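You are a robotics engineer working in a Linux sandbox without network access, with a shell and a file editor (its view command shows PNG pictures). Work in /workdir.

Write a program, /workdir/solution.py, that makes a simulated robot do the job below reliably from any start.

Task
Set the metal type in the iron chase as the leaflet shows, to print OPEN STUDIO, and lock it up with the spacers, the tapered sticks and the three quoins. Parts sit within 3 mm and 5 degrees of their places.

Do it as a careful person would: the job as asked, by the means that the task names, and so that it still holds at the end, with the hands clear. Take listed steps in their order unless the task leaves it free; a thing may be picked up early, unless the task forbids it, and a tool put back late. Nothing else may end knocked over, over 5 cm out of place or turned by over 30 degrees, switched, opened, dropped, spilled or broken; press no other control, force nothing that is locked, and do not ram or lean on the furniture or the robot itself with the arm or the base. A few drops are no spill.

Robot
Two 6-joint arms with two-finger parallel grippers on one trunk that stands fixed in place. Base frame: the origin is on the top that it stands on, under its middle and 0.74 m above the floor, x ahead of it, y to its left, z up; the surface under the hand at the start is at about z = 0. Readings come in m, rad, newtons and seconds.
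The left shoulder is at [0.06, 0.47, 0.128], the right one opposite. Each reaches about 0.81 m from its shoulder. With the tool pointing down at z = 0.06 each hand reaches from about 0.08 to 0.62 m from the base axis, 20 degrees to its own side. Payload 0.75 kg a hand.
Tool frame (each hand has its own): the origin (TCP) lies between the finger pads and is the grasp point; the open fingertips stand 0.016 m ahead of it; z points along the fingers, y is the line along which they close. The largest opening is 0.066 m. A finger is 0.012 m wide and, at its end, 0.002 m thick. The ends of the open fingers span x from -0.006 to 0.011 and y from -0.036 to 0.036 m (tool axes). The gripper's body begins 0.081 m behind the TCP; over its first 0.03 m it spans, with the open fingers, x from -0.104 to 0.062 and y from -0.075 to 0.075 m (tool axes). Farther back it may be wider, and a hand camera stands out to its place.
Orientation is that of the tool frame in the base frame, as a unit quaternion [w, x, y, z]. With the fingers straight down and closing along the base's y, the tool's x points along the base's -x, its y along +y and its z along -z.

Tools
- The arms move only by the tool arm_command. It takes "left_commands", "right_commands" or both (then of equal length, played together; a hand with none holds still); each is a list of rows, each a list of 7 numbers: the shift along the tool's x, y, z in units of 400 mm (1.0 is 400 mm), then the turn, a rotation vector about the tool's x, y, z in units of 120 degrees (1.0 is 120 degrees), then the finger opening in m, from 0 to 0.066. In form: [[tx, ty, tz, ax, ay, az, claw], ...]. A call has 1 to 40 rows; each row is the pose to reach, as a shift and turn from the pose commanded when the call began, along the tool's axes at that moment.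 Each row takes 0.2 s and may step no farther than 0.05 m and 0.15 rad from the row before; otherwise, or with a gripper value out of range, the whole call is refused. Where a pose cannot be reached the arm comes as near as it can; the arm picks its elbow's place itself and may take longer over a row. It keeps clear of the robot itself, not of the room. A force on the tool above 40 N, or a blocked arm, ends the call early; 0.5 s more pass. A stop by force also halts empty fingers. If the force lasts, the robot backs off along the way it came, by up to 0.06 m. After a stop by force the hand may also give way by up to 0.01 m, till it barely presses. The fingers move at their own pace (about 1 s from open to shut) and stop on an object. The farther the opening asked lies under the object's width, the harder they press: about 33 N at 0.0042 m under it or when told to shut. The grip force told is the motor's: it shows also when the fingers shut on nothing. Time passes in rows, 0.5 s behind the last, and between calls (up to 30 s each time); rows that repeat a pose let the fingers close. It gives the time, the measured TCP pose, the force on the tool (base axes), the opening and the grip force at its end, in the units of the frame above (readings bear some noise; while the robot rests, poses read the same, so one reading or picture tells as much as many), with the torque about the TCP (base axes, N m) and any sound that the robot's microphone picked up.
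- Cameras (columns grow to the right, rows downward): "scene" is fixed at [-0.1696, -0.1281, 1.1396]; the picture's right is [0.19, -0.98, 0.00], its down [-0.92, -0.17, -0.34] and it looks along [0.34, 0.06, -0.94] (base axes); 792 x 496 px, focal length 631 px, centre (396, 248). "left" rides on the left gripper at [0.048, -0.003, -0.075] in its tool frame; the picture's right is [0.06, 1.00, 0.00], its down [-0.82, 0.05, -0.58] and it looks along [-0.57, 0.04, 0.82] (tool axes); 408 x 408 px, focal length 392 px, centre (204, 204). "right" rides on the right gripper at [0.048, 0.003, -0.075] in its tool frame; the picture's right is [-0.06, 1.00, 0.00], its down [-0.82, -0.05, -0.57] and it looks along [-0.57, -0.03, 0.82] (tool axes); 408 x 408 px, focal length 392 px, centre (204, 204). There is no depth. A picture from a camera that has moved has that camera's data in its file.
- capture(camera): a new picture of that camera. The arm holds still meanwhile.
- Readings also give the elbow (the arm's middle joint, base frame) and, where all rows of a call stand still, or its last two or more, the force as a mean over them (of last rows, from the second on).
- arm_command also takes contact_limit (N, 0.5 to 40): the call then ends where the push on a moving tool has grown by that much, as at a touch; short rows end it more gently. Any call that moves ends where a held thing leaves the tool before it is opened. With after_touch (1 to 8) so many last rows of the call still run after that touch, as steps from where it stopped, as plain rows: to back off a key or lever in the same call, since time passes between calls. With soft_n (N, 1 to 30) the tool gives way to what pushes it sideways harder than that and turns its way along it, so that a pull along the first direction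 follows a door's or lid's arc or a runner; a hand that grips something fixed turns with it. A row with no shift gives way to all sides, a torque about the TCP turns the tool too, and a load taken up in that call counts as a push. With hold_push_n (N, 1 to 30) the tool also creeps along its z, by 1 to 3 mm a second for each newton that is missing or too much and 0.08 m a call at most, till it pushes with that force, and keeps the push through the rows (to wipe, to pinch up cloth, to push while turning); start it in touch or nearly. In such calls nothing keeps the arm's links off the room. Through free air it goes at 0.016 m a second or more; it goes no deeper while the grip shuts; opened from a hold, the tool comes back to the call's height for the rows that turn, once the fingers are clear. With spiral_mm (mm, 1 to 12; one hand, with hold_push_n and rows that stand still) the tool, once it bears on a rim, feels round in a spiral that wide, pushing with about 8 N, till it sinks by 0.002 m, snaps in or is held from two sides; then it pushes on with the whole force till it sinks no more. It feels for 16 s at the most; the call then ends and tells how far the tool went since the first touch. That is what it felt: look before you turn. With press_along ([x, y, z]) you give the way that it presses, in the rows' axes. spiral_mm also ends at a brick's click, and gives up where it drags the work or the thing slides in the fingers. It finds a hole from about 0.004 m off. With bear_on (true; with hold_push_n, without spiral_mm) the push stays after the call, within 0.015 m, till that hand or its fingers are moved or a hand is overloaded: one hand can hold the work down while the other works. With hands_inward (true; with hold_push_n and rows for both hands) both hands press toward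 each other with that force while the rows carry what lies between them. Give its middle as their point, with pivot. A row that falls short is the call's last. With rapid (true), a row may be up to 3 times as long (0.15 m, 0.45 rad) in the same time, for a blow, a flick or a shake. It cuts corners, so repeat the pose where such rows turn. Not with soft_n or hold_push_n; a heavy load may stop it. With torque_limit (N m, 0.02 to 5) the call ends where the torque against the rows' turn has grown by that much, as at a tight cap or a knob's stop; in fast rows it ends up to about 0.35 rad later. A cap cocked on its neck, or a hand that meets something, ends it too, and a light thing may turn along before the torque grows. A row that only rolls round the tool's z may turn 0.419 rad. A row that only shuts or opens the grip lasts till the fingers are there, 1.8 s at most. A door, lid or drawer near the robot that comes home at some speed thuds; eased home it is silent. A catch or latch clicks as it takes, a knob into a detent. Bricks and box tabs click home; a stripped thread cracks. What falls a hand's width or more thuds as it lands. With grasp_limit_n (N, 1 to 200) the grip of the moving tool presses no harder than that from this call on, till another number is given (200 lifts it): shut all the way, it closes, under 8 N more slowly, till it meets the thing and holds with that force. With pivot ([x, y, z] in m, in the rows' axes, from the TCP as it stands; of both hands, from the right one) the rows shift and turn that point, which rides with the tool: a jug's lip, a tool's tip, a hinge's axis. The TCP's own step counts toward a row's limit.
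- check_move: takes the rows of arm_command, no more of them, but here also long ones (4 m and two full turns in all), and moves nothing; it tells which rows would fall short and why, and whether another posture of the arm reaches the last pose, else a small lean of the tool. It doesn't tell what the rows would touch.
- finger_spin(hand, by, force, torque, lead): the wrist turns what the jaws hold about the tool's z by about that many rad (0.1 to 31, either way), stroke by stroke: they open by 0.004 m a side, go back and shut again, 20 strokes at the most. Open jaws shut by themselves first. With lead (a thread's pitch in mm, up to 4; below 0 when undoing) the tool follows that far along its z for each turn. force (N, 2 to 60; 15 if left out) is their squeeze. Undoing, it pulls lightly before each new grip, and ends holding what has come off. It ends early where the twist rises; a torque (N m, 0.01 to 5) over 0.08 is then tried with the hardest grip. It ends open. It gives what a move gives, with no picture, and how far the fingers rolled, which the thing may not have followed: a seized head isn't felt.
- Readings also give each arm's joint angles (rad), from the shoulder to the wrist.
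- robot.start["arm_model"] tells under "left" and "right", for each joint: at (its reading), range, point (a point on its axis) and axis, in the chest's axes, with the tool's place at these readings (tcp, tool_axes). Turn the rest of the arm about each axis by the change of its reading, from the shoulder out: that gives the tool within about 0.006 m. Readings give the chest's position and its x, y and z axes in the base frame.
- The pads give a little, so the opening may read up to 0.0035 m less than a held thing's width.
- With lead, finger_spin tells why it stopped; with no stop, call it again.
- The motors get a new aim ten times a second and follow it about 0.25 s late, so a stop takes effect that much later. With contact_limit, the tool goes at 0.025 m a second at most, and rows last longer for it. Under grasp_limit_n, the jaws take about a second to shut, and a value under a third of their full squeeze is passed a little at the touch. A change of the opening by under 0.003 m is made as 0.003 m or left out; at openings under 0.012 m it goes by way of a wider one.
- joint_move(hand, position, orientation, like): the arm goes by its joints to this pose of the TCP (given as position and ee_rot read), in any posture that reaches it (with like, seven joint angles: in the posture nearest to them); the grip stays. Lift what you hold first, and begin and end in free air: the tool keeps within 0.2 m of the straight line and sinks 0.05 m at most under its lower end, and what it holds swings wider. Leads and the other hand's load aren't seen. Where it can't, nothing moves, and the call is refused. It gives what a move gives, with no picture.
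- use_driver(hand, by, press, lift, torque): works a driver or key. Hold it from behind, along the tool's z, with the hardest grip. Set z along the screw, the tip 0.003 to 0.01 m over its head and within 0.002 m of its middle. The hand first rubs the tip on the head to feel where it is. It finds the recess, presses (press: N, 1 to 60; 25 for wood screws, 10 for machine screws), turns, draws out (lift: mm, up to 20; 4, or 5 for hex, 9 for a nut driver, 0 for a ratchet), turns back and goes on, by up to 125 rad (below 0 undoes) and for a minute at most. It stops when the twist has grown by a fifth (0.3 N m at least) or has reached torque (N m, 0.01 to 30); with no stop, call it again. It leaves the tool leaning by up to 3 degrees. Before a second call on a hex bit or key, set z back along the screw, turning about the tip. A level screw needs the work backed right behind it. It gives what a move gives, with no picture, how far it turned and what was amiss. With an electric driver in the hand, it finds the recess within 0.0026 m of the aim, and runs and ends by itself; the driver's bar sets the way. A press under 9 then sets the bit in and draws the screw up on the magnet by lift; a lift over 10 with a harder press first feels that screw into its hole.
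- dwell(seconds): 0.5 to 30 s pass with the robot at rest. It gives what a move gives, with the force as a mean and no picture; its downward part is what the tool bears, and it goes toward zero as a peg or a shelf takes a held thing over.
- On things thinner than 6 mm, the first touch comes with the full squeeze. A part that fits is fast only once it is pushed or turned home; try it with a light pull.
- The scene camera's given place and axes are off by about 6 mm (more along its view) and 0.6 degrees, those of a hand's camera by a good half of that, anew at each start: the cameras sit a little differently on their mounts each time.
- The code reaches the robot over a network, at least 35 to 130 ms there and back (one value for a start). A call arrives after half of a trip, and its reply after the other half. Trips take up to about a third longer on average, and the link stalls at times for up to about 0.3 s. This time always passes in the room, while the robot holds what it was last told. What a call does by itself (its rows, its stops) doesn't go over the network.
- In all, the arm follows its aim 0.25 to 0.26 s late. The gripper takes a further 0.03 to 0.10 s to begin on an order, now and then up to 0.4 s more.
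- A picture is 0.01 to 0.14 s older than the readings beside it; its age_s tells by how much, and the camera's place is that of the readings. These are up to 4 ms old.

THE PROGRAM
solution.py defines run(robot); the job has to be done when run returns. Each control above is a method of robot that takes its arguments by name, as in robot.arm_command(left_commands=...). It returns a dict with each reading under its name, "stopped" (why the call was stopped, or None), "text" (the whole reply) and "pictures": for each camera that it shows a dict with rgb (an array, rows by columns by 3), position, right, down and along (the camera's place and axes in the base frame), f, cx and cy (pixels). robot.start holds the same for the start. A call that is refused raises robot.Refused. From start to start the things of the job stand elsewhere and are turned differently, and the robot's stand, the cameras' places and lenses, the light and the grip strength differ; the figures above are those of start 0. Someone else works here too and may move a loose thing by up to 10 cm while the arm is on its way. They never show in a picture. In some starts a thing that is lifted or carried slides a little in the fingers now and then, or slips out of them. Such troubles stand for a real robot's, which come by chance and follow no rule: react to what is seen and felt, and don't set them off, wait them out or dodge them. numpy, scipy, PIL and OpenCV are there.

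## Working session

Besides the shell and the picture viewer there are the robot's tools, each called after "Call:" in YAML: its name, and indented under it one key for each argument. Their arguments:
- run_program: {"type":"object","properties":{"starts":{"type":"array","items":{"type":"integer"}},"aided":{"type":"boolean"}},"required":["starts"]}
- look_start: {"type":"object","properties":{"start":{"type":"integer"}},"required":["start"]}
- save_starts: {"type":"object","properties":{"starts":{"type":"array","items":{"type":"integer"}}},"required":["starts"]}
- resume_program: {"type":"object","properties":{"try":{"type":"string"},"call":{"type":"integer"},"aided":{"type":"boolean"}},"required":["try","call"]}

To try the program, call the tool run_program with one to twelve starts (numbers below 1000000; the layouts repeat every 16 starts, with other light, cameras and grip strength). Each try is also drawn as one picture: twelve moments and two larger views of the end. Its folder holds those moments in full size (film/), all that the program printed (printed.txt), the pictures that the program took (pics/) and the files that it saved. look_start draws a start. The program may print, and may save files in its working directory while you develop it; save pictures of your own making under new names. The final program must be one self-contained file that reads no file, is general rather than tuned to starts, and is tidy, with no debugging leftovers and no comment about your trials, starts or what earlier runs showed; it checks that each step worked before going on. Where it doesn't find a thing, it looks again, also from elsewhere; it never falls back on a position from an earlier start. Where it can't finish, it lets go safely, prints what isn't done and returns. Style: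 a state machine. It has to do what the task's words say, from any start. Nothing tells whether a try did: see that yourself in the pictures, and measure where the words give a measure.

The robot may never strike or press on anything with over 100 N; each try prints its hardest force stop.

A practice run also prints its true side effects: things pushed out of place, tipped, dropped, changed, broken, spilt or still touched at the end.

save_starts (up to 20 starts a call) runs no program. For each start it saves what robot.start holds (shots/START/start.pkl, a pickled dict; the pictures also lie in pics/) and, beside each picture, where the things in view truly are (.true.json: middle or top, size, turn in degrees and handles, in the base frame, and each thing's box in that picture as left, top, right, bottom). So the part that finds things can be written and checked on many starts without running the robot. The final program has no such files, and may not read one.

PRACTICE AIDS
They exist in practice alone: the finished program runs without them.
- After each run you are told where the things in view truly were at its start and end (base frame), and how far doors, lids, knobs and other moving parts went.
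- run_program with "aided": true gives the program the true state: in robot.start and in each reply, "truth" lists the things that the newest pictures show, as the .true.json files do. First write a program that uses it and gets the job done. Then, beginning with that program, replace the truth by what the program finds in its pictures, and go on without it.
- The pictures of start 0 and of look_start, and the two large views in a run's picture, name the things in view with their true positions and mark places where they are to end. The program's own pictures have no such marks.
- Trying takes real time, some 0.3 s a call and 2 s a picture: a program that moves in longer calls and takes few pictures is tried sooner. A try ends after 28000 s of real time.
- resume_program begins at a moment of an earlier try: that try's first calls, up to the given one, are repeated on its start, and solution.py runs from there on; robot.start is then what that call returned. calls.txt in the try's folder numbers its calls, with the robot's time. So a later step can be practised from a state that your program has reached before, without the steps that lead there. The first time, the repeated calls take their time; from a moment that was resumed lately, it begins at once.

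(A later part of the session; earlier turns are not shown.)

```bash
cd /workdir && cat src/40_view.py src/45_calib.py src/50_shapes.py
```

```text
# ---------------------------------------------------------------------------------------------
# Pictures
# ---------------------------------------------------------------------------------------------

def camera_pose(shot):
    pose = shift(*shot['position'])
    pose[:3, :3] = Rotation.from_matrix(np.array([shot['right'], shot['down'], shot['along']]).T).as_matrix()
    return pose


def sample(image, pixels):
    """Bilinear samples of an image at pixels (... x 2)."""
    flat = np.clip(np.nan_to_num(pixels.reshape(-1, 2), nan=-9), -9, 9000).astype(np.float32)
    padded = np.pad(flat, ((0, 1024 - len(flat) % 1024), (0, 0))).reshape(-1, 1024, 2)
    values = cv2.remap(image, padded, None, cv2.INTER_LINEAR, borderMode=cv2.BORDER_CONSTANT)
    return values.reshape(-1, *image.shape[2:])[:len(flat)].reshape(pixels.shape[:-1] + image.shape[2:])


class Lens:
    def __init__(self, shot):
        self.rows, self.columns = shot['rgb'].shape[:2]
        self.focal = shot['f']
        self.centre = np.array([shot['cx'], shot['cy']]) - 0.5

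    def pixels(self, points):
        """Where points of the camera's frame show."""
        return points[..., :2] / np.maximum(points[..., 2:], 1e-3) * self.focal + self.centre

    def rays(self, pixels):
        flat = (pixels - self.centre) / self.focal
        return np.concatenate([flat, np.ones_like(flat[..., :1])], -1)

    def room(self, mount, opening):
        """For each pixel, how many pixels away the nearest finger or border is."""
        free = np.zeros((self.rows, self.columns), np.uint8)
        free[1:-1, 1:-1] = 1
        for side in (-1, 1):
            cuts = self.pixels(carry(inverse(mount), finger_corners(side, opening)))
            for lower, upper in zip(cuts, cuts[1:]):
                hull = cv2.convexHull(np.clip(np.r_[lower, upper], -2e4, 2e4).round().astype(np.int32))
                cv2.fillConvexPoly(free, hull, 0)
        return cv2.distanceTransform(free, cv2.DIST_L2, 3)


class View:
    """One picture of a hand's camera."""

    def __init__(self, arm, shot):
        self.arm, self.lens, self.opening = arm, arm.lens, arm.width
        self.rgb = np.asarray(shot['rgb'])[..., :3]
        read = camera_pose(shot) @ inverse(arm.kinematics.given_mount)
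        read[:3, 3] = arm.read[:3, 3]
        self.joints = arm.kinematics.read_joints(read)
        self.smooth = cv2.GaussianBlur(self.rgb.astype(np.float32), (0, 0), 0.7)
        self.log = np.log(self.smooth + 8)
        self.settle()

    def settle(self, nudge=np.eye(4)):
        """Works out the camera's place from the arm's calibration."""
        self.tool = self.arm.kinematics.pose(self.joints) @ nudge
        self.pose = self.tool @ self.arm.kinematics.mount
        self.eye = self.pose[:3, 3]
        self.room = self.lens.room(self.arm.kinematics.mount, self.opening)

    def pixels(self, points):
        return self.lens.pixels((points - self.eye) @ self.pose[:3, :3])

    def on_plane(self, pixels, height):
        rays = self.lens.rays(pixels) @ self.pose[:3, :3].T
        return self.eye + rays * (height - self.eye[2]) / np.minimum(rays[..., 2:], -1e-3)


def chroma(log):
    """Blueness and greenness against red, of logarithmic colours."""
    return np.stack([log[..., 2] - log[..., 0], log[..., 1] - log[..., 0]], -1)


# ---------------------------------------------------------------------------------------------
# Self-calibration on the table's grain
# ---------------------------------------------------------------------------------------------

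GRAIN_HEIGHT = 0.5 * MM


def wood_chroma(views):
    """The table's colour as this camera gives it: the commonest warm colour in its pictures."""
    colours = np.concatenate([chroma(view.log)[view.room > 15][::11] for view in views])
    colours = colours[(colours[:, 0] < -0.25) & (colours[:, 1] > -0.45)]
    middle = np.median(colours, 0)
    return np.median(colours[norm(colours - middle) < 0.15], 0)


def grain_features(view):
    """Marks in the table's grain: their pixels, their rough places and their descriptors."""
    cell, cells = 0.7 * MM, 560
    middle = view.on_plane(view.lens.centre - (0, 60), 0)
    steps = (np.arange(cells) - cells / 2) * cell
    points = np.stack([*np.meshgrid(middle[0] + steps, middle[1] + steps), np.zeros((cells, cells))], -1)
    pixels = view.pixels(points)
    log = sample(view.log, pixels)
    wood = (norm(chroma(log) - view.arm.wood) < 0.2) & (sample(view.room, pixels) > 8)
    wood = cv2.morphologyEx(wood.astype(np.uint8), cv2.MORPH_CLOSE, np.ones((11, 11)))
    grey = log.mean(-1)
    grey = cv2.GaussianBlur(grey, (0, 0), 0.8) - cv2.GaussianBlur(grey, (0, 0), 7)
    marks, descriptors = cv2.SIFT_create(900, contrastThreshold=0.02).detectAndCompute(
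        np.clip(128 + 900 * grey, 0, 255).astype(np.uint8), cv2.erode(wood, np.ones((13, 13))))
    if len(marks) < 12:
        return None
    places = middle[:2] + (np.array([mark.pt for mark in marks]) - 0.25 - cells / 2) * cell
    return view.pixels(np.c_[places, np.zeros(len(places))]), places, descriptors


def match_grain(views):
    """Rows of: two views' numbers and the rays along which they see the same mark."""
    found = [(number, grain_features(view)) for number, view in enumerate(views)]
    rows = []
    for (i, first), (j, second) in itertools.combinations([item for item in found if item[1]], 2):
        if norm(first[1].mean(0) - second[1].mean(0)) > 0.35:
            continue
        gaps = np.hypot(*(first[1].T[:, :, None] - second[1].T[:, None, :]))
        pairs = cv2.BFMatcher().knnMatch(first[2], second[2], k=2, mask=(gaps < 0.1).astype(np.uint8))
        pairs = np.array([(pair[0].queryIdx, pair[0].trainIdx) for pair in pairs
                          if len(pair) == 2 and pair[0].distance < 0.75 * pair[1].distance])
        if len(pairs) < 12:
            continue
        warp, agree = cv2.findHomography(first[1][pairs[:, 0]] / MM, second[1][pairs[:, 1]] / MM, cv2.RANSAC, 0.9)
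        if warp is None or agree.sum() < 12:
            continue
        pairs = pairs[agree[:, 0] > 0]
        for a, b in pairs[::len(pairs) // 50 + 1]:
            rows.append(np.r_[i, j, views[i].lens.rays(first[0][a]), views[j].lens.rays(second[0][b])])
    return np.array(rows).reshape(-1, 8)


def calibrate(arms, views):
    """Fits both arms' errors so that all pictures agree on the table. Gives each view's match count."""
    matches = match_grain(views)
    first, second = matches[:, 0].astype(int), matches[:, 1].astype(int)
    size = len(Kinematics.SPREAD)
    spread = np.r_[np.tile(Kinematics.SPREAD, len(arms)), np.tile([0.2 * MM] * 3 + [0.04 * DEG] * 3, len(views))]
    values = np.r_[np.concatenate([arm.kinematics.errors for arm in arms]), np.zeros(6 * len(views))]
    joints = np.array([view.joints for view in views])
    owner = np.array([arms.index(view.arm) for view in views])

    def cameras(values):
        poses = np.zeros((len(views), 4, 4))
        nudges = screw(values[size * len(arms):].reshape(-1, 6))
        for number, arm in enumerate(arms):
            arm.kinematics.adopt(values[number * size:(number + 1) * size])
            own = owner == number
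            poses[own] = arm.kinematics.pose(joints[own]) @ nudges[own] @ arm.kinematics.mount
        return poses

    def misses(a, b):
        rays = np.einsum('nij,nj->ni', a[:, :3, :3], matches[:, 2:5])
        marks = a[:, :3, 3] - rays * ((a[:, 2, 3] - GRAIN_HEIGHT) / rays[:, 2])[:, None]
        seen = np.einsum('nji,nj->ni', b[:, :3, :3], marks - b[:, :3, 3])
        return (seen[:, :2] / seen[:, 2:] - matches[:, 5:7]) * views[0].lens.focal

    tiny, rows = 1e-6, np.arange(len(matches))
    for round_number in range(18):
        poses = cameras(values)
        miss = misses(poses[first], poses[second])
        by_camera = np.zeros((len(matches), 2, len(views), 6))
        for axis, step in enumerate(screw(np.eye(6) * tiny)):
            by_camera[rows, :, first, axis] = (misses(poses[first] @ step, poses[second]) - miss) / tiny
            by_camera[rows, :, second, axis] = (misses(poses[first], poses[second] @ step) - miss) / tiny
        chain = np.array([unscrew(inverse(poses) @ cameras(values + step)).ravel() / tiny
                          for step in np.eye(len(values)) * tiny]).T
        weight = np.repeat(2 / (1 + (norm(miss) / max(1.0, 80 * 0.65 ** round_number)) ** 2), 2)
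        by_camera = by_camera.reshape(2 * len(matches), 6 * len(views))
        normal = chain.T @ (by_camera.T @ (by_camera * weight[:, None])) @ chain + np.diag(spread ** -2)
        slope = chain.T @ (by_camera.T @ (weight * miss.ravel())) + values / spread ** 2
        values = values - np.linalg.solve(normal, slope)
    cameras(values)
    for view, nudge in zip(views, screw(values[size * len(arms):].reshape(-1, 6))):
        view.settle(nudge)
    good = norm(miss) < 1.5
    return np.bincount(np.r_[first[good], second[good]], minlength=len(views))


# ---------------------------------------------------------------------------------------------
# Shapes. A solid is six planes (outward normal and offset), so that solids stack into one array
# ---------------------------------------------------------------------------------------------

def outward(outline):
    """The unit normals of an outline's sides, to the right of the way round it."""
    sides = np.roll(outline, -1, 0) - outline
    return np.c_[sides[:, 1], -sides[:, 0]] / norm(sides)[:, None]


def prism(outline, bottom, top):
    normals = outward(outline)
    return np.r_[np.c_[normals, np.zeros(4), -(normals * outline).sum(1)], [[0, 0, 1, -top], [0, 0, -1, bottom]]]


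def rectangle(x, y, length, width):
    return np.array([(x, y), (x + length, y), (x + length, y + width), (x, y + width)], float)


NO_SOLIDS = np.zeros((0, 6, 4))


def plane_gaps(points, solids):
    return np.tensordot(points, solids[..., :3], (-1, -1)) + solids[..., 3]


def gap_to(points, solids):
    """About how far each point lies outside the nearest solid; below zero inside one."""
    return plane_gaps(points, solids).max(-1).min(-1, initial=1.0)


def hidden(points, eye, solids):
    """Which points a solid hides from the eye."""
    near, far = plane_gaps(points, solids) + 0.2 * MM, plane_gaps(eye, solids) + 0.2 * MM
    crossing = near / np.where(near == far, -1e-9, near - far)
    entry = np.where(far < near, crossing, 0).max(-1)
    leaving = np.where(far >= near, crossing, 1).min(-1)
    return (entry < leaving).any(-1)


def cut_up(outline, longest):
    """An outline's sides in pieces (n x 2 x 2), and each piece's outward normal."""
    pieces, normals = [], []
    for start, end, normal in zip(outline, np.roll(outline, -1, 0), outward(outline)):
        stops = np.linspace(start, end, int(norm(end - start) / longest) + 2)
        pieces += zip(stops, stops[1:])
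        normals += [normal] * (len(stops) - 1)
    return np.array(pieces), np.array(normals)


def at_height(points, height):
    return np.concatenate([points, np.zeros_like(points[..., :1]) + height], -1)


class Shape:
    """A thing's solids, its edges, and the outline of its mark: a raised glyph or a painted corner."""

    def __init__(self, solids, boxes, loops, mark_heights):
        self.solids = np.array(solids)
        self.outline, _, self.height = boxes[0]
        self.radius = norm(self.outline).max()
        self.mark_foot, self.mark_top = mark_heights
        longest = 5 * MM + self.radius / 10
        edges, weights = [], []
        for outline, bottom, top in boxes:
            flat, normals = cut_up(outline, longest)
            per_side = (normals @ normals.T > 0.99).sum(1)
            edges += [at_height(flat, bottom), at_height(flat, top),
                      np.stack([at_height(outline, bottom + MM), at_height(outline, top - MM)], 1)]
            weights += [np.sqrt(3 / per_side) * 0.7, np.sqrt(3 / per_side) * 1.3, np.ones(4)]
        self.edges = np.concatenate(edges)
        self.rims = [outline for outline, _, _ in boxes]
        self.loops = loops
        cuts = [cut_up(loop, 8 * MM) for loop in loops]
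        self.mark = np.concatenate([np.zeros((0, 2, 2))] + [pieces for pieces, _ in cuts])
        self.lighter = np.concatenate([np.zeros((0, 2))] + [normals for _, normals in cuts])
        self.weights = np.concatenate(weights + [np.ones(len(self.mark))])

    def pieces(self, eye):
        """All edge pieces. Of a raised mark, those that bound it as seen from the eye."""
        facing = ((eye[:2] - self.mark[:, 0]) * self.lighter).sum(-1) > 0
        heights = np.where(facing, self.mark_foot, self.mark_top)
        return np.concatenate([self.edges, at_height(self.mark, heights[:, None, None])])

    def solids_at(self, pose):
        return self.solids @ inverse(pose)
```

```bash
cd /workdir && cat src/52_parts.py src/55_room.py src/56_fit.py
```

```text
# ---------------------------------------------------------------------------------------------
# The job as the leaflet shows it. Outlines are in millimetres from the chase's inner corner at
# the white mark: x runs down the page and y to the right
# ---------------------------------------------------------------------------------------------

BED, WALL, FLOOR, RIM = np.array([153, 209]), 14, 8 * MM, 24 * MM
# Colours of top faces: blueness and greenness against the table's.
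GREY, BROWN, YELLOW = (0.58, 0.18), (0.0, -0.28), (-0.38, 0.0)
GREEN, BLUE, RED = (0.68, 0.77), (1.43, 0.5), (-0.36, -0.69)


def loop(*numbers):
    return np.reshape(numbers, (-1, 2)).astype(float)


def mirrored(axis, *numbers):
    half = loop(*numbers)
    return np.r_[half, half[::-1] * np.where(np.arange(2) == axis, -1, 1)]


def half_turned(*numbers):
    return np.r_[loop(*numbers), -loop(*numbers)]


# Glyphs about their blocks' middles. Each loop has the glyph on its left.
STAR_ANGLES = np.arange(16) * np.pi / 8
GLYPHS = {
    'star': [np.c_[np.cos(STAR_ANGLES), np.sin(STAR_ANGLES)] * np.tile([9.5, 4.5], 8)[:, None]],
    'N': [half_turned(-18.5, -13.5, 18.5, -13.5, 18.5, -5, 1, 5, 18.5, 5)],
    'E': [mirrored(0, 4.5, -8, 4.5, 1, 9.5, 1, 9.5, -10, 18.5, -10, 18.5, 10)],
    'P': [loop(-18.5, 10.5, -18.5, 0, -17.4, -4.7, -14.6, -8.3, -10, -10.2, -6, -10.5, -1.5, -10.2, 3, -8.3, 5.9, -4.7,
               7, 1.5, 18.5, 1.5, 18.5, 10.5), loop(-9.5, 1.5, -2, 1.5, -2.6, -1.2, -5.8, -2.5, -9, -1.2)],
    'O': [mirrored(0, 3, -12.7, 9, -11.6, 14, -9, 17.3, -4.7, 18.5, 0, 17.3, 4.7, 14, 9, 9, 11.6, 3, 12.7),
          mirrored(0, 3, 5.3, 7, 4.2, 9.2, 1.7, 9.2, -1.7, 7, -4.2, 3, -5.3)],
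    'I': [rectangle(-18.5, -6, 37, 12)],
    'D': [mirrored(0, 3, -12, 10.5, -10.4, 16, -6.2, 18.5, 0.5, 18.5, 12), mirrored(0, 9.5, 3, 8.5, -1.2, 4, -3.5)],
    'U': [mirrored(1, 9.5, -1.3, 6.5, -3.5, -18.5, -3.5, -18.5, -12.5, 6, -12.5, 11.7, -11.1, 16, -7.5, 18.3, -2.7)],
    'T': [mirrored(1, -18.5, -11.5, -9.5, -11.5, -9.5, -4.5, 18.5, -4.5)],
    'S': [loop(-18.4, -1.1, -17.1, -5, -14.6, -8, -11.2, -9.7, -7, -10.2, -7, -3, -9.8, -2.2, -10.6, 0, -9.4, 2.4,
               -7.3, 2.7, -5.3, -0.1, -3.3, -5.5, -1.3, -7.9, 2.3, -10.1, 7.1, -10.7, 11, -10.2, 15, -8.1, 17.3, -5.1,
               18.5, 0, 17.3, 5.4, 14.5, 8.7, 11, 10.3, 5.5, 10.8, 5.5, 3.6, 8.6, 3.2, 9.7, 0.5, 8.6, -2.1, 6.4, -2.3,
               2.4, 5.9, -2.7, 10, -7.5, 10.8, -13.5, 9.3, -16.3, 7.1, -18, 3.5)],
}
BLOCK_WIDTHS = {'star': 22, 'N': 30, 'E': 23, 'P': 24, 'O': 29, 'I': 15, 'D': 27, 'U': 28, 'T': 26, 'S': 25}


@dataclass(eq=False)
class Part:
    """A thing of the job. Its place is given in the chase's frame, its pose in the base frame.

    A reversible part may go in turned by half a turn. A quoin's wedge is the way out of its slot.
    """
    name: str
    shape: Shape
    colour: tuple
    place: np.ndarray = None
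    reversible: bool = False
    wedge: tuple = None
    pose: np.ndarray = None

    @property
    def solids(self):
        return self.shape.solids_at(self.pose)


def make_chase():
    inner = rectangle(*-BED / 2, *BED) * MM
    outer = rectangle(*-BED / 2 - WALL, *BED + 2 * WALL) * MM
    walls = [prism(np.array([outer[k - 1], outer[k], inner[k], inner[k - 1]]), 0, RIM) for k in range(4)]
    corner = outer[0] + loop(2.6, 2.6, 2.6, 40, 11, 40, 11, 11, 40, 11, 40, 2.6) * MM
    shape = Shape(walls + [prism(outer, 0, FLOOR)], [(outer, 0, RIM), (inner, FLOOR, RIM)], [corner], (RIM, RIM))
    return Part('chase', shape, GREY)


def make_part(name, outline, height, colour, reversible=False, glyph=(), wedge=None):
    middle = outline.mean(0)
    outline = (outline - middle) * MM
    raised = 3 * MM if glyph else 0
    shape = Shape([prism(outline, 0, height * MM)], [(outline, 0, height * MM)],
                  [points * MM for points in glyph], (height * MM, height * MM + raised))
    return Part(name, shape, colour, shift(*(middle - BED / 2) * MM, FLOOR), reversible, wedge)


def make_row(top, signs):
    lefts = 17 + np.cumsum([0] + [BLOCK_WIDTHS[sign] for sign in signs])
    return [make_part(f'{sign} block', rectangle(top, left, 42, BLOCK_WIDTHS[sign]), 20, GREY,
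                      sign in ('star', 'N', 'O', 'I'), GLYPHS[sign]) for sign, left in zip(signs, lefts)]


def make_parts():
    """The parts in the order in which they go in."""
    return [
        make_part('short spacer', rectangle(0, 0, 108, 17), 16, BROWN, True),
        make_part('long spacer', rectangle(0, 17, 17, 149), 16, BROWN, True),
        *make_row(17, ['star', 'N', 'E', 'P', 'O', 'star']),
        make_part('thin strip', rectangle(59, 17, 8, 149), 16, YELLOW, True),
        *make_row(67, 'OIDUTS'),
        make_part('short stick', loop(0, 167, 108, 167, 108, 178.2, 0, 191.7), 16, GREY),
        make_part('long stick', loop(109, 0, 139, 0, 118.25, 166, 109, 166), 16, GREY),
        make_part('green quoin', loop(40, 187.9, 76, 183.4, 76, 209, 40, 209), 20, GREEN, wedge=(1, -1 / 16)),
        make_part('red quoin', loop(136.5, 24.5, 153, 24.5, 153, 60.5, 132, 60.5), 20, RED, wedge=(-1 / 16, 1)),
        make_part('blue quoin', loop(126.5, 104.5, 153, 104.5, 153, 140.5, 122, 140.5), 20, BLUE, wedge=(-1 / 16, 1))]


# ---------------------------------------------------------------------------------------------
# Clearance from the big things, and ways between poses
# ---------------------------------------------------------------------------------------------

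class Room:
    """The things that stand taller than the parts: the post, the arms' feet and the leaflet."""

    LEAFLET_LEAN, LEAFLET_HALF = 17 * DEG, 0.22
    NEXT_BENCH = -0.665
    TALLEST_PART = 0.036

    def __init__(self, arms):
        # Upright cylinders: x, y, radius, top.
        self.cylinders = [(0, 0, 0.05, 0.06), (0, 0, 0.036, 1.0)]
        for arm in arms:
            x, y, _ = arm.kinematics.shoulder
            self.cylinders += [(x, y, 0.106, 0.02), (x, y, 0.072, 0.085), (x, y, 0.058, 0.175), (x - 0.12, y, 0.06, 0.06)]
        # The middle of the leaflet's foot, with x pointing behind it. Till it is found, all the far side is shunned.
        self.leaflet, self.leaflet_half = level(0.475, 0, 0), 0.36

    def set_leaflet(self, pose):
        self.leaflet, self.leaflet_half = pose, self.LEAFLET_HALF

    @property
    def solids(self):
        """The leaflet, a tent."""
        tent = prism(rectangle(0, -self.leaflet_half, 0.25, 2 * self.leaflet_half), 0, 0.3)
        tent[3] = tent[3] @ turn(1, -self.LEAFLET_LEAN)
        return tent[None] @ inverse(self.leaflet)

    def distance(self, points):
        x, y, z = np.moveaxis(points, -1, 0)
        gaps = [y - self.NEXT_BENCH + np.maximum(0, z - 0.3), gap_to(points, self.solids)]
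        for cx, cy, radius, top in self.cylinders:
            out, up = np.hypot(x - cx, y - cy) - radius, z - top
            gaps.append(np.minimum(np.maximum(out, up), 0) + np.hypot(np.maximum(out, 0), np.maximum(up, 0)))
        return np.min(gaps, 0)

    def clearance(self, poses, balls=HAND_BALLS):
        """The least gap between the hand (or these balls of the tool frame) and the big things."""
        return (self.distance(carry(poses, balls[:, :3])) - balls[:, 3]).min(-1)

    def strain(self, arm, poses):
        """How awkward each tool pose is for the arm; infinite where it must not work."""
        joints = arm.kinematics.joints(poses)
        slack = np.minimum(joints - JOINT_LOW - (0, 0, 0.15, 0, 0, 0), JOINT_HIGH - joints).min(-1)
        gap = self.clearance(poses)
        lowest = (carry(poses, BODY_BALLS[:, :3])[..., 2] - BODY_BALLS[:, 3]).min(-1)
        past_post = (-arm.side * joints[..., 0] > 85 * DEG) & (norm(poses[..., :3, 3] - arm.kinematics.shoulder) > 0.45)
        usable = arm.kinematics.reaches(poses) & (slack > 0.04) & (gap > 5 * MM) & (lowest > self.TALLEST_PART) & ~past_post
        return np.where(usable, 4 * np.maximum(0, 0.25 - slack) + 100 * np.maximum(0, 0.018 - gap), np.inf)

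    def way(self, arm, goal, balls, margin=0.012):
        """Tool poses, one to a row, from where the arm is to the goal."""
        kinematics, start = arm.kinematics, arm.goal
        first, last = kinematics.polar(start), kinematics.polar(goal)
        ends = self.clearance(np.array([start, goal]), balls)

        def attempt(stops):
            poses = []
            for a, b in zip(stops, stops[1:]):
                change = np.abs(b - a)
                length = np.hypot(change[0] * max(a[1], b[1]), norm(change[1:3]))
                twist = np.hypot(abs(b[0] + b[3] - a[0] - a[3]), norm(change[4:]))
                rows = int(max(length / 0.042, twist / 0.13)) + 1
                poses.append(kinematics.from_polar(a + np.outer(np.arange(1, rows + 1) / rows, b - a)))
            poses = np.concatenate(poses)
            rows = np.arange(len(poses))
            needed = np.minimum(margin, np.minimum(ends[0] + 0.002 * rows, ends[1] + 0.002 * rows[::-1]) - 0.001)
            free = kinematics.reaches(poses[:-1]).all() and (self.clearance(poses, balls) >= needed).all()
            return poses if free else None

        poses = attempt([first, last])
        if poses is not None:
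            return poses
        lowest = max(first[2], last[2])
        bearings = np.r_[np.linspace(first[0], last[0], 3), -arm.side * np.array([15, 40, 60]) * DEG]
        places = grid(bearings, [0.24, 0.3, 0.36, 0.42, 0.48], [lowest, lowest + 0.05])
        detours = norm((places - first[:3]) * (0.4, 1, 1)) + norm((places - last[:3]) * (0.4, 1, 1))
        for place in places[np.argsort(detours)]:
            for turns in ([(first[3:] + last[3:]) / 2], [first[3:], last[3:]]):
                poses = attempt([first, *[np.r_[place, turned] for turned in turns], last])
                if poses is not None:
                    return poses
        raise Trouble(f'no free way for the {arm.hand} hand')


# ---------------------------------------------------------------------------------------------
# Fitting a shape to the edges in pictures
# ---------------------------------------------------------------------------------------------

class Trace:
    """How strong an edge the pictures show at and beside each visible edge piece of a shape."""

    STEPS = np.arange(-30, 31)
    ALONG = np.array([0.15, 0.38, 0.62, 0.85])[:, None, None]

    def __init__(self, shape, pose, views, solids, reach):
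        solids = np.concatenate([solids, shape.solids_at(pose)])
        columns = zip(*[self.profiles(shape, pose, view, solids, reach) for view in views])
        contrast, self.slopes, self.steps, self.weights, self.on_mark = map(np.concatenate, columns)
        highest = maximum_filter1d(contrast, 7, axis=1)
        self.strength = contrast * highest / (highest ** 2 + 0.07 ** 2)
        self.peaks = np.where(contrast >= maximum_filter1d(contrast, 3, axis=1), self.strength, 0)
        self.offsets = self.steps[:, None] * self.STEPS[2:-2]

    def profiles(self, shape, pose, view, solids, reach):
        pieces = shape.pieces(carry(inverse(pose), view.eye[None])[0])
        on_mark = np.arange(len(pieces)) >= len(shape.edges)
        ends = view.pixels(carry(pose, pieces))
        length = norm(ends[:, 1] - ends[:, 0])
        seen = (length > 1.5) & (sample(view.room, ends).min(1) > 5)
        seen[seen] = ~hidden(carry(pose, pieces[seen].mean(1)), view.eye, solids)
        pieces, ends, length, on_mark = pieces[seen], ends[seen], length[seen], on_mark[seen]
        along = ends[:, 1] - ends[:, 0]
        across = np.c_[-along[:, 1], along[:, 0]] / length[:, None]
        moved = view.pixels(carry(pose @ screw(np.eye(7, 6) * 1e-6), pieces.mean(1)))
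        slopes = ((moved[:6] - moved[6]) * across).sum(-1).T / 1e-6
        steps = np.maximum(0.5, np.abs(slopes) @ reach / 28)
        pixels = (ends[:, None, None, 0] + along[:, None, None] * self.ALONG
                  + (across * steps[:, None])[:, None, None] * self.STEPS[:, None])
        colours = sample(view.smooth, pixels).mean(1)
        change = (colours[:, 4:] - colours[:, :-4]) / (colours.mean((1, 2))[:, None, None] + 10)
        contrast = np.where(on_mark[:, None], np.maximum(change[..., 1] * 0.6, 0), norm(change) / np.sqrt(3))
        contrast *= sample(view.room, pixels[:, 1, 2:-2]) > 3 + 2 * steps[:, None]
        return contrast, slopes, steps, shape.weights[seen] * np.minimum(length / 8, 1), on_mark

    def at(self, twists):
        """Each piece's edge strength with the shape moved by each of these twists."""
        columns = np.rint(twists @ self.slopes.T / self.steps).astype(int) + len(self.STEPS) // 2 - 2
        return self.strength[np.arange(len(self.steps)), np.clip(columns, 0, len(self.STEPS) - 5)]

    def search(self, reach):
        """The best twist on a grid within reach."""
        twists = grid(*[np.linspace(-limit, limit, 11) if limit else [0.0] for limit in reach])
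        pull = ((twists / np.maximum(reach, 1e-9)) ** 2).sum(1)
        return twists[np.argmax(self.at(twists) @ self.weights * (1 - 0.02 * pull))]

    def solve(self, gone, spread):
        """The twist that lays the pieces on their nearest edges, and its standard deviations."""
        twist, rows = np.zeros(6), np.arange(len(self.steps))
        for width in (2.5, 1.8, 1.2, 1.0):
            misses = self.offsets - (self.slopes @ twist)[:, None]
            belief = self.peaks / (1 + (misses / width) ** 2) ** 2
            best = belief.argmax(1)
            weighted = self.slopes.T * belief[rows, best] * self.weights
            covariance = np.linalg.inv(weighted @ self.slopes + np.diag(spread ** -2))
            twist = covariance @ (weighted @ self.offsets[rows, best] - gone / spread ** 2)
        return twist, np.sqrt(np.diag(covariance))

    def agreement(self, twist, chosen):
        """How well the chosen pieces lie on edges, from 0 to 1; NaN if too few of them show."""
        near = np.abs(self.offsets - (self.slopes @ twist)[:, None]) < 1.3
        weights = self.weights * chosen
        return (self.peaks * near).max(1, initial=0) @ weights / weights.sum() if weights.sum() > 2.5 else np.nan


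@dataclass
class Fit:
    pose: np.ndarray
    doubt: np.ndarray
    body: float
    mark: float

    @property
    def score(self):
        return np.nan_to_num(self.body if np.isnan(self.mark) else 0.35 * self.body + 0.65 * self.mark)


def flat_reach(shape, distance):
    """How far a shape that lies flat is looked for: along, across and in yaw."""
    return np.array([distance, distance, 0, 0, 0, min(distance / shape.radius, 12 * DEG)])


def fit_shape(shape, pose, views, solids, reach, spread=None):
    """Refines a pose. It is searched for within reach, and then let go as far as spread allows."""
    spread = np.maximum(reach if spread is None else spread, 1e-7)
    start = pose
    for share in (1, 0.3):
        pose = pose @ screw(Trace(shape, pose, views, solids, reach * share).search(reach * share))
    for _ in range(2):
        trace = Trace(shape, pose, views, solids, np.zeros(6))
        twist, doubt = trace.solve(unscrew(inverse(start) @ pose), spread)
        pose = pose @ screw(twist)
    return Fit(pose, doubt, trace.agreement(twist, ~trace.on_mark), trace.agreement(twist, trace.on_mark))
```

```bash
cd /workdir && cat src/57_search.py src/60_arm.py src/70_survey.py
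```

```text
# ---------------------------------------------------------------------------------------------
# Searching the table
# ---------------------------------------------------------------------------------------------

TABLE = np.array([(-0.08, -0.62), (0.72, 0.58)])
HALF_TURN = turn(2, np.pi)


class Chart:
    """The table from above at one height: the strength of edges in eight directions, and the colour."""

    CELL = 1.5 * MM

    def __init__(self, views, height, area, solids):
        self.corner = area[0]
        points = at_height(np.stack(np.meshgrid(*[np.arange(*ends, self.CELL) for ends in area.T], indexing='ij'), -1), height)
        angles = np.arange(8) * np.pi / 8
        sums = np.zeros(points.shape[:2] + (11,), np.float32)
        for view in views:
            low, high = np.maximum(0, (view.eye[:2] + [[-0.33], [0.33]] - self.corner) / self.CELL).astype(int)
            near = points[low[0]:high[0], low[1]:high[1]]
            if not near.size:
                continue
            pixels, away = view.pixels(near), norm(near - view.eye)
            weight = ((view.eye[2] - height) / away) ** 6 / away * (sample(view.room, pixels) > 8)
            weight[weight > 0] *= ~hidden(near[weight > 0], view.eye, solids)
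            log = sample(view.log, pixels)
            down, right = (cv2.Sobel(log, -1, dx, dy, scale=0.25) for dx, dy in ((0, 1), (1, 0)))
            tensor = np.stack([down * down, 2 * down * right, right * right], -1).mean(2)
            power = tensor[..., :1] + tensor[..., 2:] + 1e-9
            share = tensor @ np.array([np.cos(angles) ** 2, np.cos(angles) * np.sin(angles), np.sin(angles) ** 2]) / power
            layers = [share ** 4 * power / (power + 0.1 ** 2), chroma(log) - view.arm.wood, np.ones_like(power)]
            sums[low[0]:high[0], low[1]:high[1]] += np.concatenate(layers, -1) * weight[..., None]
        self.seen = sums[..., 10]
        means = sums / (sums[..., 10:] + 1e-4)
        self.edges = [cv2.dilate((250 * means[..., k]).astype(np.uint16), np.ones((2, 2))) for k in range(8)]
        self.colours = means[..., 8:10]

    def like(self, colour):
        return (250 * likeness(self.colours, colour) * (self.seen > 1e-3)).astype(np.uint16)

    def rim_probes(self, outline, count):
        """Points along an outline, each with the direction across it."""
        pieces, normals = cut_up(outline, 3 * MM)
        chosen = np.linspace(0, len(pieces), min(count, len(pieces)), endpoint=False).astype(int)
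        return list(zip(pieces.mean(1)[chosen], np.arctan2(normals[:, 1], normals[:, 0])[chosen]))

    def match(self, edge_probes, colour_probes, yaws, count):
        """The best places for a pattern of edges and colours, as (score, x, y, yaw), best first."""
        rows, columns = self.seen.shape
        pad = int(max(norm(point) for point, _ in edge_probes + colour_probes) / self.CELL) + 2
        edges = [np.pad(layer, pad) for layer in self.edges]
        colours = {colour: np.pad(self.like(colour), pad) for colour in {colour for _, colour in colour_probes}}

        def mean(probes, yaw):
            total = np.zeros((rows, columns), np.uint16)
            for point, layer in probes:
                row, column = np.rint(turn(2, yaw)[:2, :2] @ point / self.CELL).astype(int) + pad
                total += layer[row:row + rows, column:column + columns]
            return total * np.float32(1 / (250 * len(probes)))

        best, best_yaw = np.zeros((2, rows, columns), np.float32)
        for yaw in yaws:
            score = mean([(point, edges[round((angle + yaw) / np.pi * 8) % 8]) for point, angle in edge_probes], yaw)
            score *= mean([(point, colours[colour]) for point, colour in colour_probes], yaw)
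            best_yaw[score > best] = yaw
            np.maximum(best, score, out=best)
        found = []
        for _ in range(count):
            row, column = np.unravel_index(best.argmax(), best.shape)
            found.append((best[row, column], *self.corner + np.array([row, column]) * self.CELL, best_yaw[row, column]))
            cv2.circle(best, (int(column), int(row)), 12, 0, -1)
        return found


def likeness(colours, colour):
    return 1 / (1 + (norm(colours - np.array(colour)) / (0.2 + 0.15 * norm(colour))) ** 4)


def top_points(shape):
    """Points spread over a shape's top face, off its middle."""
    a, b = grid([0.15, 0.38, 0.62, 0.85], [0.2, 0.8]).T[..., None]
    corners = np.roll(shape.outline, int(norm(shape.outline[1] - shape.outline[0]) < norm(shape.outline[2] - shape.outline[1])), 0)
    return (1 - b) * ((1 - a) * corners[0] + a * corners[1]) + b * ((1 - a) * corners[3] + a * corners[2])


def colour_match(part, pose, views, solids):
    """How like the part's colour its top shows at this pose, from 0 to 1."""
    points = carry(pose, at_height(top_points(part.shape), part.shape.height))
    likes = [0.0]
    for view in views:
        pixels = view.pixels(points)
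        seen = (sample(view.room, pixels) > 5) & ~hidden(points, view.eye, solids)
        if seen.any():
            likes.append(likeness(chroma(sample(view.log, pixels[seen])) - view.arm.wood, part.colour).mean())
    return max(likes)


def best_views(shape, pose, views, solids, count):
    """The views that show most of a shape at this pose, from near and from above."""
    points = carry(pose, at_height(cut_up(shape.outline, shape.radius / 3)[0][:, 0], shape.height))
    merits = []
    for view in views:
        away = norm(points - view.eye)
        seen = (sample(view.room, view.pixels(points)) > 6) & ~hidden(points, view.eye, solids)
        merits.append(seen.mean() * np.mean(seen * (view.eye[2] / away) ** 3 / away))
    return [views[k] for k in np.argsort(merits)[::-1][:count] if merits[k] > 0.25 * max(merits)]


def sightings(part, chart, base, views, solids, count):
    """Fits of the part wherever the chart shows something like it."""
    shape = part.shape
    edge_probes = [probe for outline in shape.rims for probe in chart.rim_probes(outline, 36)]
    if shape.mark_top > shape.mark_foot:
        edge_probes = edge_probes[::2] + [probe for outline in shape.loops
                                          for probe in chart.rim_probes(outline, 36)]
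    steps = int(np.pi * shape.radius / (2.5 * MM))
    yaws = np.arange(steps if part.reversible or part.place is None else 2 * steps) * np.pi / steps
    fits = []
    for score, x, y, yaw in chart.match(edge_probes, [(point, part.colour) for point in top_points(shape)], yaws, count):
        poses = [level(x, y, yaw + flip, base) for flip in ([0] if part.reversible else [0, np.pi])]
        chosen = best_views(shape, poses[0], views, solids, 3 if part.place is not None else 8)
        if score < 0.25 or not chosen:
            continue
        fit = max((fit_shape(shape, pose, chosen, solids, flat_reach(shape, 4 * MM)) for pose in poses),
                  key=lambda fit: fit.score)
        fits.append((fit.score * min(1, 1.4 * colour_match(part, fit.pose, chosen, solids)), fit.pose, score))
    return fits


def overlap(part, pose, solids):
    """How deep the part would lie in these solids."""
    outline = cut_up(part.shape.outline, 4 * MM)[0][:, 0]
    points = at_height(np.r_[outline, outline / 2], part.shape.height / 2)
    return -gap_to(carry(pose, points), solids).min()


def search(parts, views, area, bases, solids):
    """Gives each part that the views show in this area its pose. The solids hide, and hold no part."""
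    charts, found, candidates = {}, {}, []
    for part in parts:
        if part.name not in found:
            found[part.name] = []
            count = 2 + sum(other.name == part.name for other in parts)
            for base in bases:
                storey = round((base + (part.shape.height + part.shape.mark_top) / 2) / (5.4 * MM))
                if storey not in charts:
                    charts[storey] = Chart(views, storey * 5.4 * MM, area, solids)
                found[part.name] += sightings(part, charts[storey], base, views, solids, count)
        candidates += [(score, part, pose) for score, pose, _ in found[part.name]]
    # A short bar also fits on a long one, so the longer things claim their places first.
    for score, part, pose in sorted(candidates, key=lambda candidate: -candidate[0] - 5 * candidate[1].shape.radius):
        if part.pose is None and score > 0.5 and overlap(part, pose, solids) < 2.5 * MM:
            part.pose = pose
            solids = np.concatenate([solids, part.solids])
    return found


def find_leaflet(views):
    """The middle of the leaflet's foot, with x pointing behind it, or None."""
    chart = Chart(views, 2 * MM, np.array([(0.33, -0.6), (0.72, 0.58)]), NO_SOLIDS)
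    along = np.linspace(-0.2, 0.2, 21)
    colour_probes = [(np.array([x, y]), colour) for y in along for x, colour in ((7 * MM, GREY), (-7 * MM, (0, 0)))]
    colour_probes += [(np.array([5 * MM, y]), (0, 0)) for y in (-0.24, -0.23, -0.22, 0.22, 0.23, 0.24)]
    score, x, y, yaw = chart.match([(np.array([0, y]), 0) for y in along], colour_probes, span(35, 0.5) * DEG, 1)[0]
    return level(x, y, yaw) if score > 0.4 else None, score


# ---------------------------------------------------------------------------------------------
# Moving an arm
# ---------------------------------------------------------------------------------------------

class Arm:
    """Moves one arm to true poses, allowing for its calibration, its sag and its joints' friction."""

    IDLE_FRICTION = np.array([2.4, 1.3, 2.2, 2.8, 2.8, 3.3]) * 1e-3

    def __init__(self, robot, hand):
        self.robot, self.hand = robot, hand
        self.side = 1 if hand == 'left' else -1
        start, shot = robot.start, robot.start['pictures'][hand]
        self.lens = Lens(shot)
        shoulder = np.add(start['arm_model'][hand]['point'][1], (0, 0, start['chest position'][2]))
        self.kinematics = Kinematics(shoulder, inverse(self.read_pose(start)) @ camera_pose(shot))
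        self.wood = None
        self.opening = WIDE_OPEN
        self.take(start)
        self.lose_aim()

    def read_pose(self, reply):
        w, x, y, z = reply[f'{self.hand}_ee_rot']
        pose = shift(*reply[f'{self.hand}_position'])
        pose[:3, :3] = Rotation.from_quat([x, y, z, w]).as_matrix()
        return pose

    def take(self, reply):
        self.read = self.read_pose(reply)
        self.joints = self.kinematics.read_joints(self.read)
        self.width = reply[f'{self.hand}_width']
        self.force = np.array(reply[f'{self.hand}_ft_force'])

    def lose_aim(self):
        """Notes that the commanded pose is known only roughly, as after a stop."""
        self.aim, self.wanted, self.aim_known = self.read, self.joints, False
        self.heading, self.bias = np.zeros((2, 6))

    def fix_aim(self):
        """Makes the commanded pose known exactly, by commanding it outright. Only in free air."""
        x, y, z, w = Rotation.from_matrix(self.aim[:3, :3]).as_quat()
        try:
            self.take(self.robot.joint_move(hand=self.hand, position=self.aim[:3, 3].tolist(),
                                            orientation=[float(part) for part in (w, x, y, z)]))
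            self.aim_known = True
        except self.robot.Refused:
            pass

    @property
    def pose(self):
        return self.kinematics.pose(self.joints)

    @property
    def goal(self):
        return self.kinematics.pose(self.wanted)

    @property
    def miss(self):
        """From where the fingertips are to where they should be."""
        return (self.goal @ FINGERTIPS - self.pose @ FINGERTIPS)[:3, 3]

    def aim_for(self, joints):
        """The pose to command so that the joints, moving as they last did, come to rest here."""
        upper, fore = np.sin(joints[1] + UPPER_ARM_BEND), np.sin(joints[1] + joints[2])
        sag = np.array([0, 0.0142 * upper + 0.0111 * fore, 0.0081 * fore, 0, 0, 0])
        return self.kinematics.read_pose(joints - sag + self.heading * (self.IDLE_FRICTION + 0.65 * np.abs(sag)) + self.bias)

    def follow(self, poses, opening=None, **options):
        """Runs the tool through true poses, one to a row. Gives why it stopped, or None."""
        rows = self.kinematics.joints(np.array(poses))
        if np.isnan(rows).any():
            raise Trouble('a pose is out of reach')
        aims = []
        for joints in rows:
            self.heading = np.clip(self.heading + (joints - self.wanted) / 0.002, -1, 1)
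            self.wanted = joints
            aims.append(self.aim_for(joints))
        return self.send(aims, opening, **options)

    def glide(self, goal, step=0.012, **options):
        """Moves along a straight line, and eases in."""
        start = self.goal
        change = unscrew(inverse(start) @ goal)
        rows = int(max(norm(change[:3]) / step, norm(change[3:]) / 0.08)) + 1
        shares = np.r_[np.arange(1, rows) / rows, 1 - 0.25 / rows, 1]
        return self.follow(start @ screw(np.outer(shares, change)), **options)

    def trim(self, sideways=1.0 * MM, upright=2.0 * MM):
        """Corrects the aim till the fingertips are this near to their goal."""
        for _ in range(4):
            if norm(self.miss[:2]) < sideways and abs(self.miss[2]) < upright:
                break
            errors = np.clip(self.wanted - self.joints, -0.015, 0.015)
            self.bias += errors * np.where(errors * self.heading > 0, 0.7, 0.35)
            self.heading = np.where(np.abs(errors) > 0.003, np.sign(errors), self.heading)
            self.send([self.aim_for(self.wanted)])

    def grip(self, opening):
        self.send([self.aim], opening)

    def send(self, aims, opening=None, **options):
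        """Sends commanded poses in as many calls as it takes. Gives why it stopped, or None."""
        self.opening = self.opening if opening is None else opening
        rows = []
        for last, aim in zip([self.aim] + aims, aims):
            step = unscrew(inverse(last) @ aim)
            parts = int(max(norm(step[:3]) / 0.049, norm(step[3:]) / 0.148)) + 1
            rows += [last @ screw(step * part / parts) for part in range(1, parts + 1)]
        while rows:
            steps = unscrew(inverse(self.aim) @ np.array(rows[:40]))
            far = np.flatnonzero((norm(steps[:, :3]) > 0.39) | (norm(steps[:, 3:]) > 2.05))
            steps = steps[:far[0]] if len(far) else steps
            commands = np.c_[steps[:, :3] / 0.4, steps[:, 3:] / (120 * DEG), np.full(len(steps), self.opening)]
            reply = self.robot.arm_command(**{f'{self.hand}_commands': commands.round(9).tolist()}, **options)
            self.take(reply)
            if reply['stopped']:
                self.lose_aim()
                return reply['stopped']
            self.aim, rows = rows[len(steps) - 1], rows[len(steps):]
        return None

    def look(self):
        return View(self, self.robot.capture(camera=self.hand)['pictures'][self.hand])


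# ---------------------------------------------------------------------------------------------
# The bench: what is known of the things on it, and how the arms get about and look at them
# ---------------------------------------------------------------------------------------------

TABLE_CELLS = at_height(grid(np.arange(-0.04, 0.67, 0.02), np.arange(-0.6, 0.57, 0.02)), 0.01)
# Heights, yaws and pitches of the survey's pictures: varied, so that they calibrate the arm well.
SURVEY_STANCES = [(0.21, 0, -10), (0.21, 50, 10), (0.2, 100, -15), (0.15, 145, 15), (0.21, 90, 15), (0.21, 30, -20),
                  (0.21, -20, 10), (0.2, -70, -15), (0.21, -110, 10), (0.15, -145, -10), (0.21, -60, -5),
                  (0.21, 0, -15), (0.11, 20, 20), (0.1, -10, -10)]
FREE_HEIGHT = 0.05


def coverage(arm, tools, points, border=22):
    """Which of the points the hand's camera shows well from each of these tool poses."""
    cameras = tools @ arm.kinematics.mount
    pixels = arm.lens.pixels(carry(inverse(cameras), points))
    sight = cameras[..., None, :3, 3] - points
    steep = sight[..., 2] > np.cos(40 * DEG) * norm(sight)
    return steep & (sample(arm.lens.room(arm.kinematics.mount, WIDE_OPEN), pixels) > border)


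def raised(tool, height=FREE_HEIGHT):
    """A tool pose moved straight up till the fingertips are at this height."""
    return shift(z=np.maximum(0, height - (tool @ FINGERTIPS)[..., 2, 3])) @ tool


class Bench:
    def __init__(self, robot):
        self.arms = [Arm(robot, 'left'), Arm(robot, 'right')]
        self.room = Room(self.arms)
        self.chase, self.parts = make_chase(), make_parts()
        self.parked = set()

    def solids(self, *but):
        return np.concatenate([self.room.solids] + [thing.solids for thing in [self.chase] + self.parts
                                                    if thing.pose is not None and thing not in but])

    def in_chase(self, part):
        if part.pose is None or self.chase.pose is None:
            return False
        *across, height = (inverse(self.chase.pose) @ part.pose)[:3, 3]
        return (np.abs(across) < BED / 2 * MM).all() and abs(height - FLOOR) < 2 * MM

    # Getting about

    def travel(self, arm, goal, opening=None, load=np.zeros((0, 4))):
        """Takes a hand through free air, after the other hand has got out of the way."""
        for other in self.arms:
            if other is not arm:
                self.park(other)
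        self.parked.discard(arm)
        self.move(arm, goal, opening, load)

    def move(self, arm, goal, opening, load):
        if not arm.aim_known:
            arm.fix_aim()
        arm.bias = np.zeros(6)
        poses = list(self.room.way(arm, goal, np.r_[HAND_BALLS, load]))
        before = poses[-2] if len(poses) > 1 else arm.goal
        easing = before @ screw(unscrew(inverse(before) @ goal) * 0.8)
        stopped = arm.follow(poses[:-1] + [easing, goal, goal], opening)
        if stopped:
            raise Trouble(f'the {arm.hand} hand was stopped on its way: {stopped}')

    def park(self, arm):
        if arm not in self.parked:
            rest = arm.kinematics.from_polar(np.array([-arm.side * 4 * DEG, 0.28, 0.2, 0, 0, 0]))
            self.move(arm, rest, WIDE_OPEN, np.zeros((0, 4)))
            self.parked.add(arm)

    # Looking over the table

    def outlook(self, arm, worth, heights, yaws, pitches):
        """The tool pose that shows most of the table's cells by their worth, or None."""
        polar = grid(-arm.side * np.arange(-12, 110, 5) * DEG, np.arange(0.16, 0.62, 0.03), heights,
                     np.multiply(yaws, DEG), np.multiply(pitches, DEG), [0])
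        tools = arm.kinematics.from_polar(polar)
        free = arm.kinematics.reaches(tools) & (self.room.clearance(tools) > 0.03) & (arm.side * tools[:, 1, 3] > -0.06)
        gains = coverage(arm, tools[free], TABLE_CELLS[worth > 0]) @ worth[worth > 0]
        effort = np.abs(polar[free] - arm.kinematics.polar(arm.goal)) @ (2, 5, 5, 1.5, 1.5, 1.5)
        return tools[free][np.argmax(gains / (12 + effort))] if gains.max(initial=0) > 2 else None

    def survey(self, arm):
        """Pictures of an arm's side of the table."""
        away = norm(TABLE_CELLS[:, :2] - arm.kinematics.shoulder[:2])
        worth = 1.0 * ((away < 0.62) & (away > 0.1) & (arm.side * TABLE_CELLS[:, 1] > -0.1))
        worth[self.room.distance(TABLE_CELLS) < 0] *= 0.4
        views = []
        for height, yaw, pitch in SURVEY_STANCES:
            tool = self.outlook(arm, worth + 0.02 * (worth > 0), [height], [yaw], [pitch])
            if tool is not None:
                self.travel(arm, tool, WIDE_OPEN)
                views.append(arm.look())
                worth[coverage(arm, tool, TABLE_CELLS)] *= 0.25
        arm.wood = wood_chroma(views)
        return views

    def scan(self, worth, height):
        """Yields pictures, each of as many as it can of the table's cells that are still worth seeing."""
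        worth = worth * (self.room.distance(TABLE_CELLS) > 0.01)
        for arm in sorted(self.arms, key=lambda arm: -arm.side * (worth @ TABLE_CELLS[:, 1])):
            for _ in range(14):
                tool = self.outlook(arm, worth, [height], range(-135, 136, 45), [-30, -10, 15])
                if tool is None:
                    break
                self.travel(arm, tool, WIDE_OPEN)
                worth[coverage(arm, tool, TABLE_CELLS, 40)] = 0
                yield arm.look()

    # Measuring one thing

    def close_up(self, arm, part):
        """The best tool pose from which to measure a part, or None."""
        shape = part.shape
        rim = carry(part.pose, at_height(cut_up(shape.outline, shape.radius / 3)[0][:, 0], shape.height))
        yaw, pitch, distance, angle = grid(np.arange(-180, 180, 20) * DEG, span(30, 10) * DEG, [0.16, 0.2, 0.24],
                                           np.array([17, 24]) * DEG).T
        tools = tool_pose(0, 0, 0, yaw, pitch)
        target = arm.kinematics.mount[:3, 3] + distance[:, None] * np.c_[-np.sin(angle), 0 * angle, np.cos(angle)]
        tools[:, :3, 3] = rim.mean(0) - np.einsum('nij,nj->ni', tools[:, :3, :3], target)
        sight = (tools @ arm.kinematics.mount)[:, :3, 3] - rim.mean(0)
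        effort = np.abs(arm.kinematics.joints(tools) - arm.wanted) @ (1, 1, 1, 0.5, 0.5, 0.5)
        costs = (self.room.strain(arm, tools) + 10 * (1 - coverage(arm, tools, rim, 18).mean(1))
                 + 12 * (1 - sight[:, 2] / distance) + 6 * distance + np.nan_to_num(effort))
        costs[(tools @ FINGERTIPS)[:, 2, 3] < FREE_HEIGHT] = np.inf
        return tools[costs.argmin()] if costs.min() < 9 else None

    def measure_chase(self, view):
        """Brings the chase's pose, and with it that of the parts in it, up to date. False if it is not there."""
        chase = self.chase
        fit = fit_shape(chase.shape, chase.pose, [view], self.solids(chase), flat_reach(chase.shape, 4 * MM))
        note('chase', fit, chase.pose)
        if np.isnan(fit.body) or fit.body < 0.5:
            return bool(np.isnan(fit.body))
        for part in [part for part in self.parts if self.in_chase(part)]:
            part.pose = fit.pose @ inverse(chase.pose) @ part.pose
        chase.pose = fit.pose
        return True

    def measure(self, part, view, distance):
        """Brings a part's pose up to date. False if it does not show within that distance."""
        solids = self.solids(part)
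        fit = fit_shape(part.shape, part.pose, [view], solids, flat_reach(part.shape, distance))
        colour = colour_match(part, fit.pose, [view], solids)
        note(part.name, fit, part.pose, colour)
        found = fit.score * min(1, 0.6 + colour) > 0.5
        if found:
            part.pose = fit.pose
        return found
```

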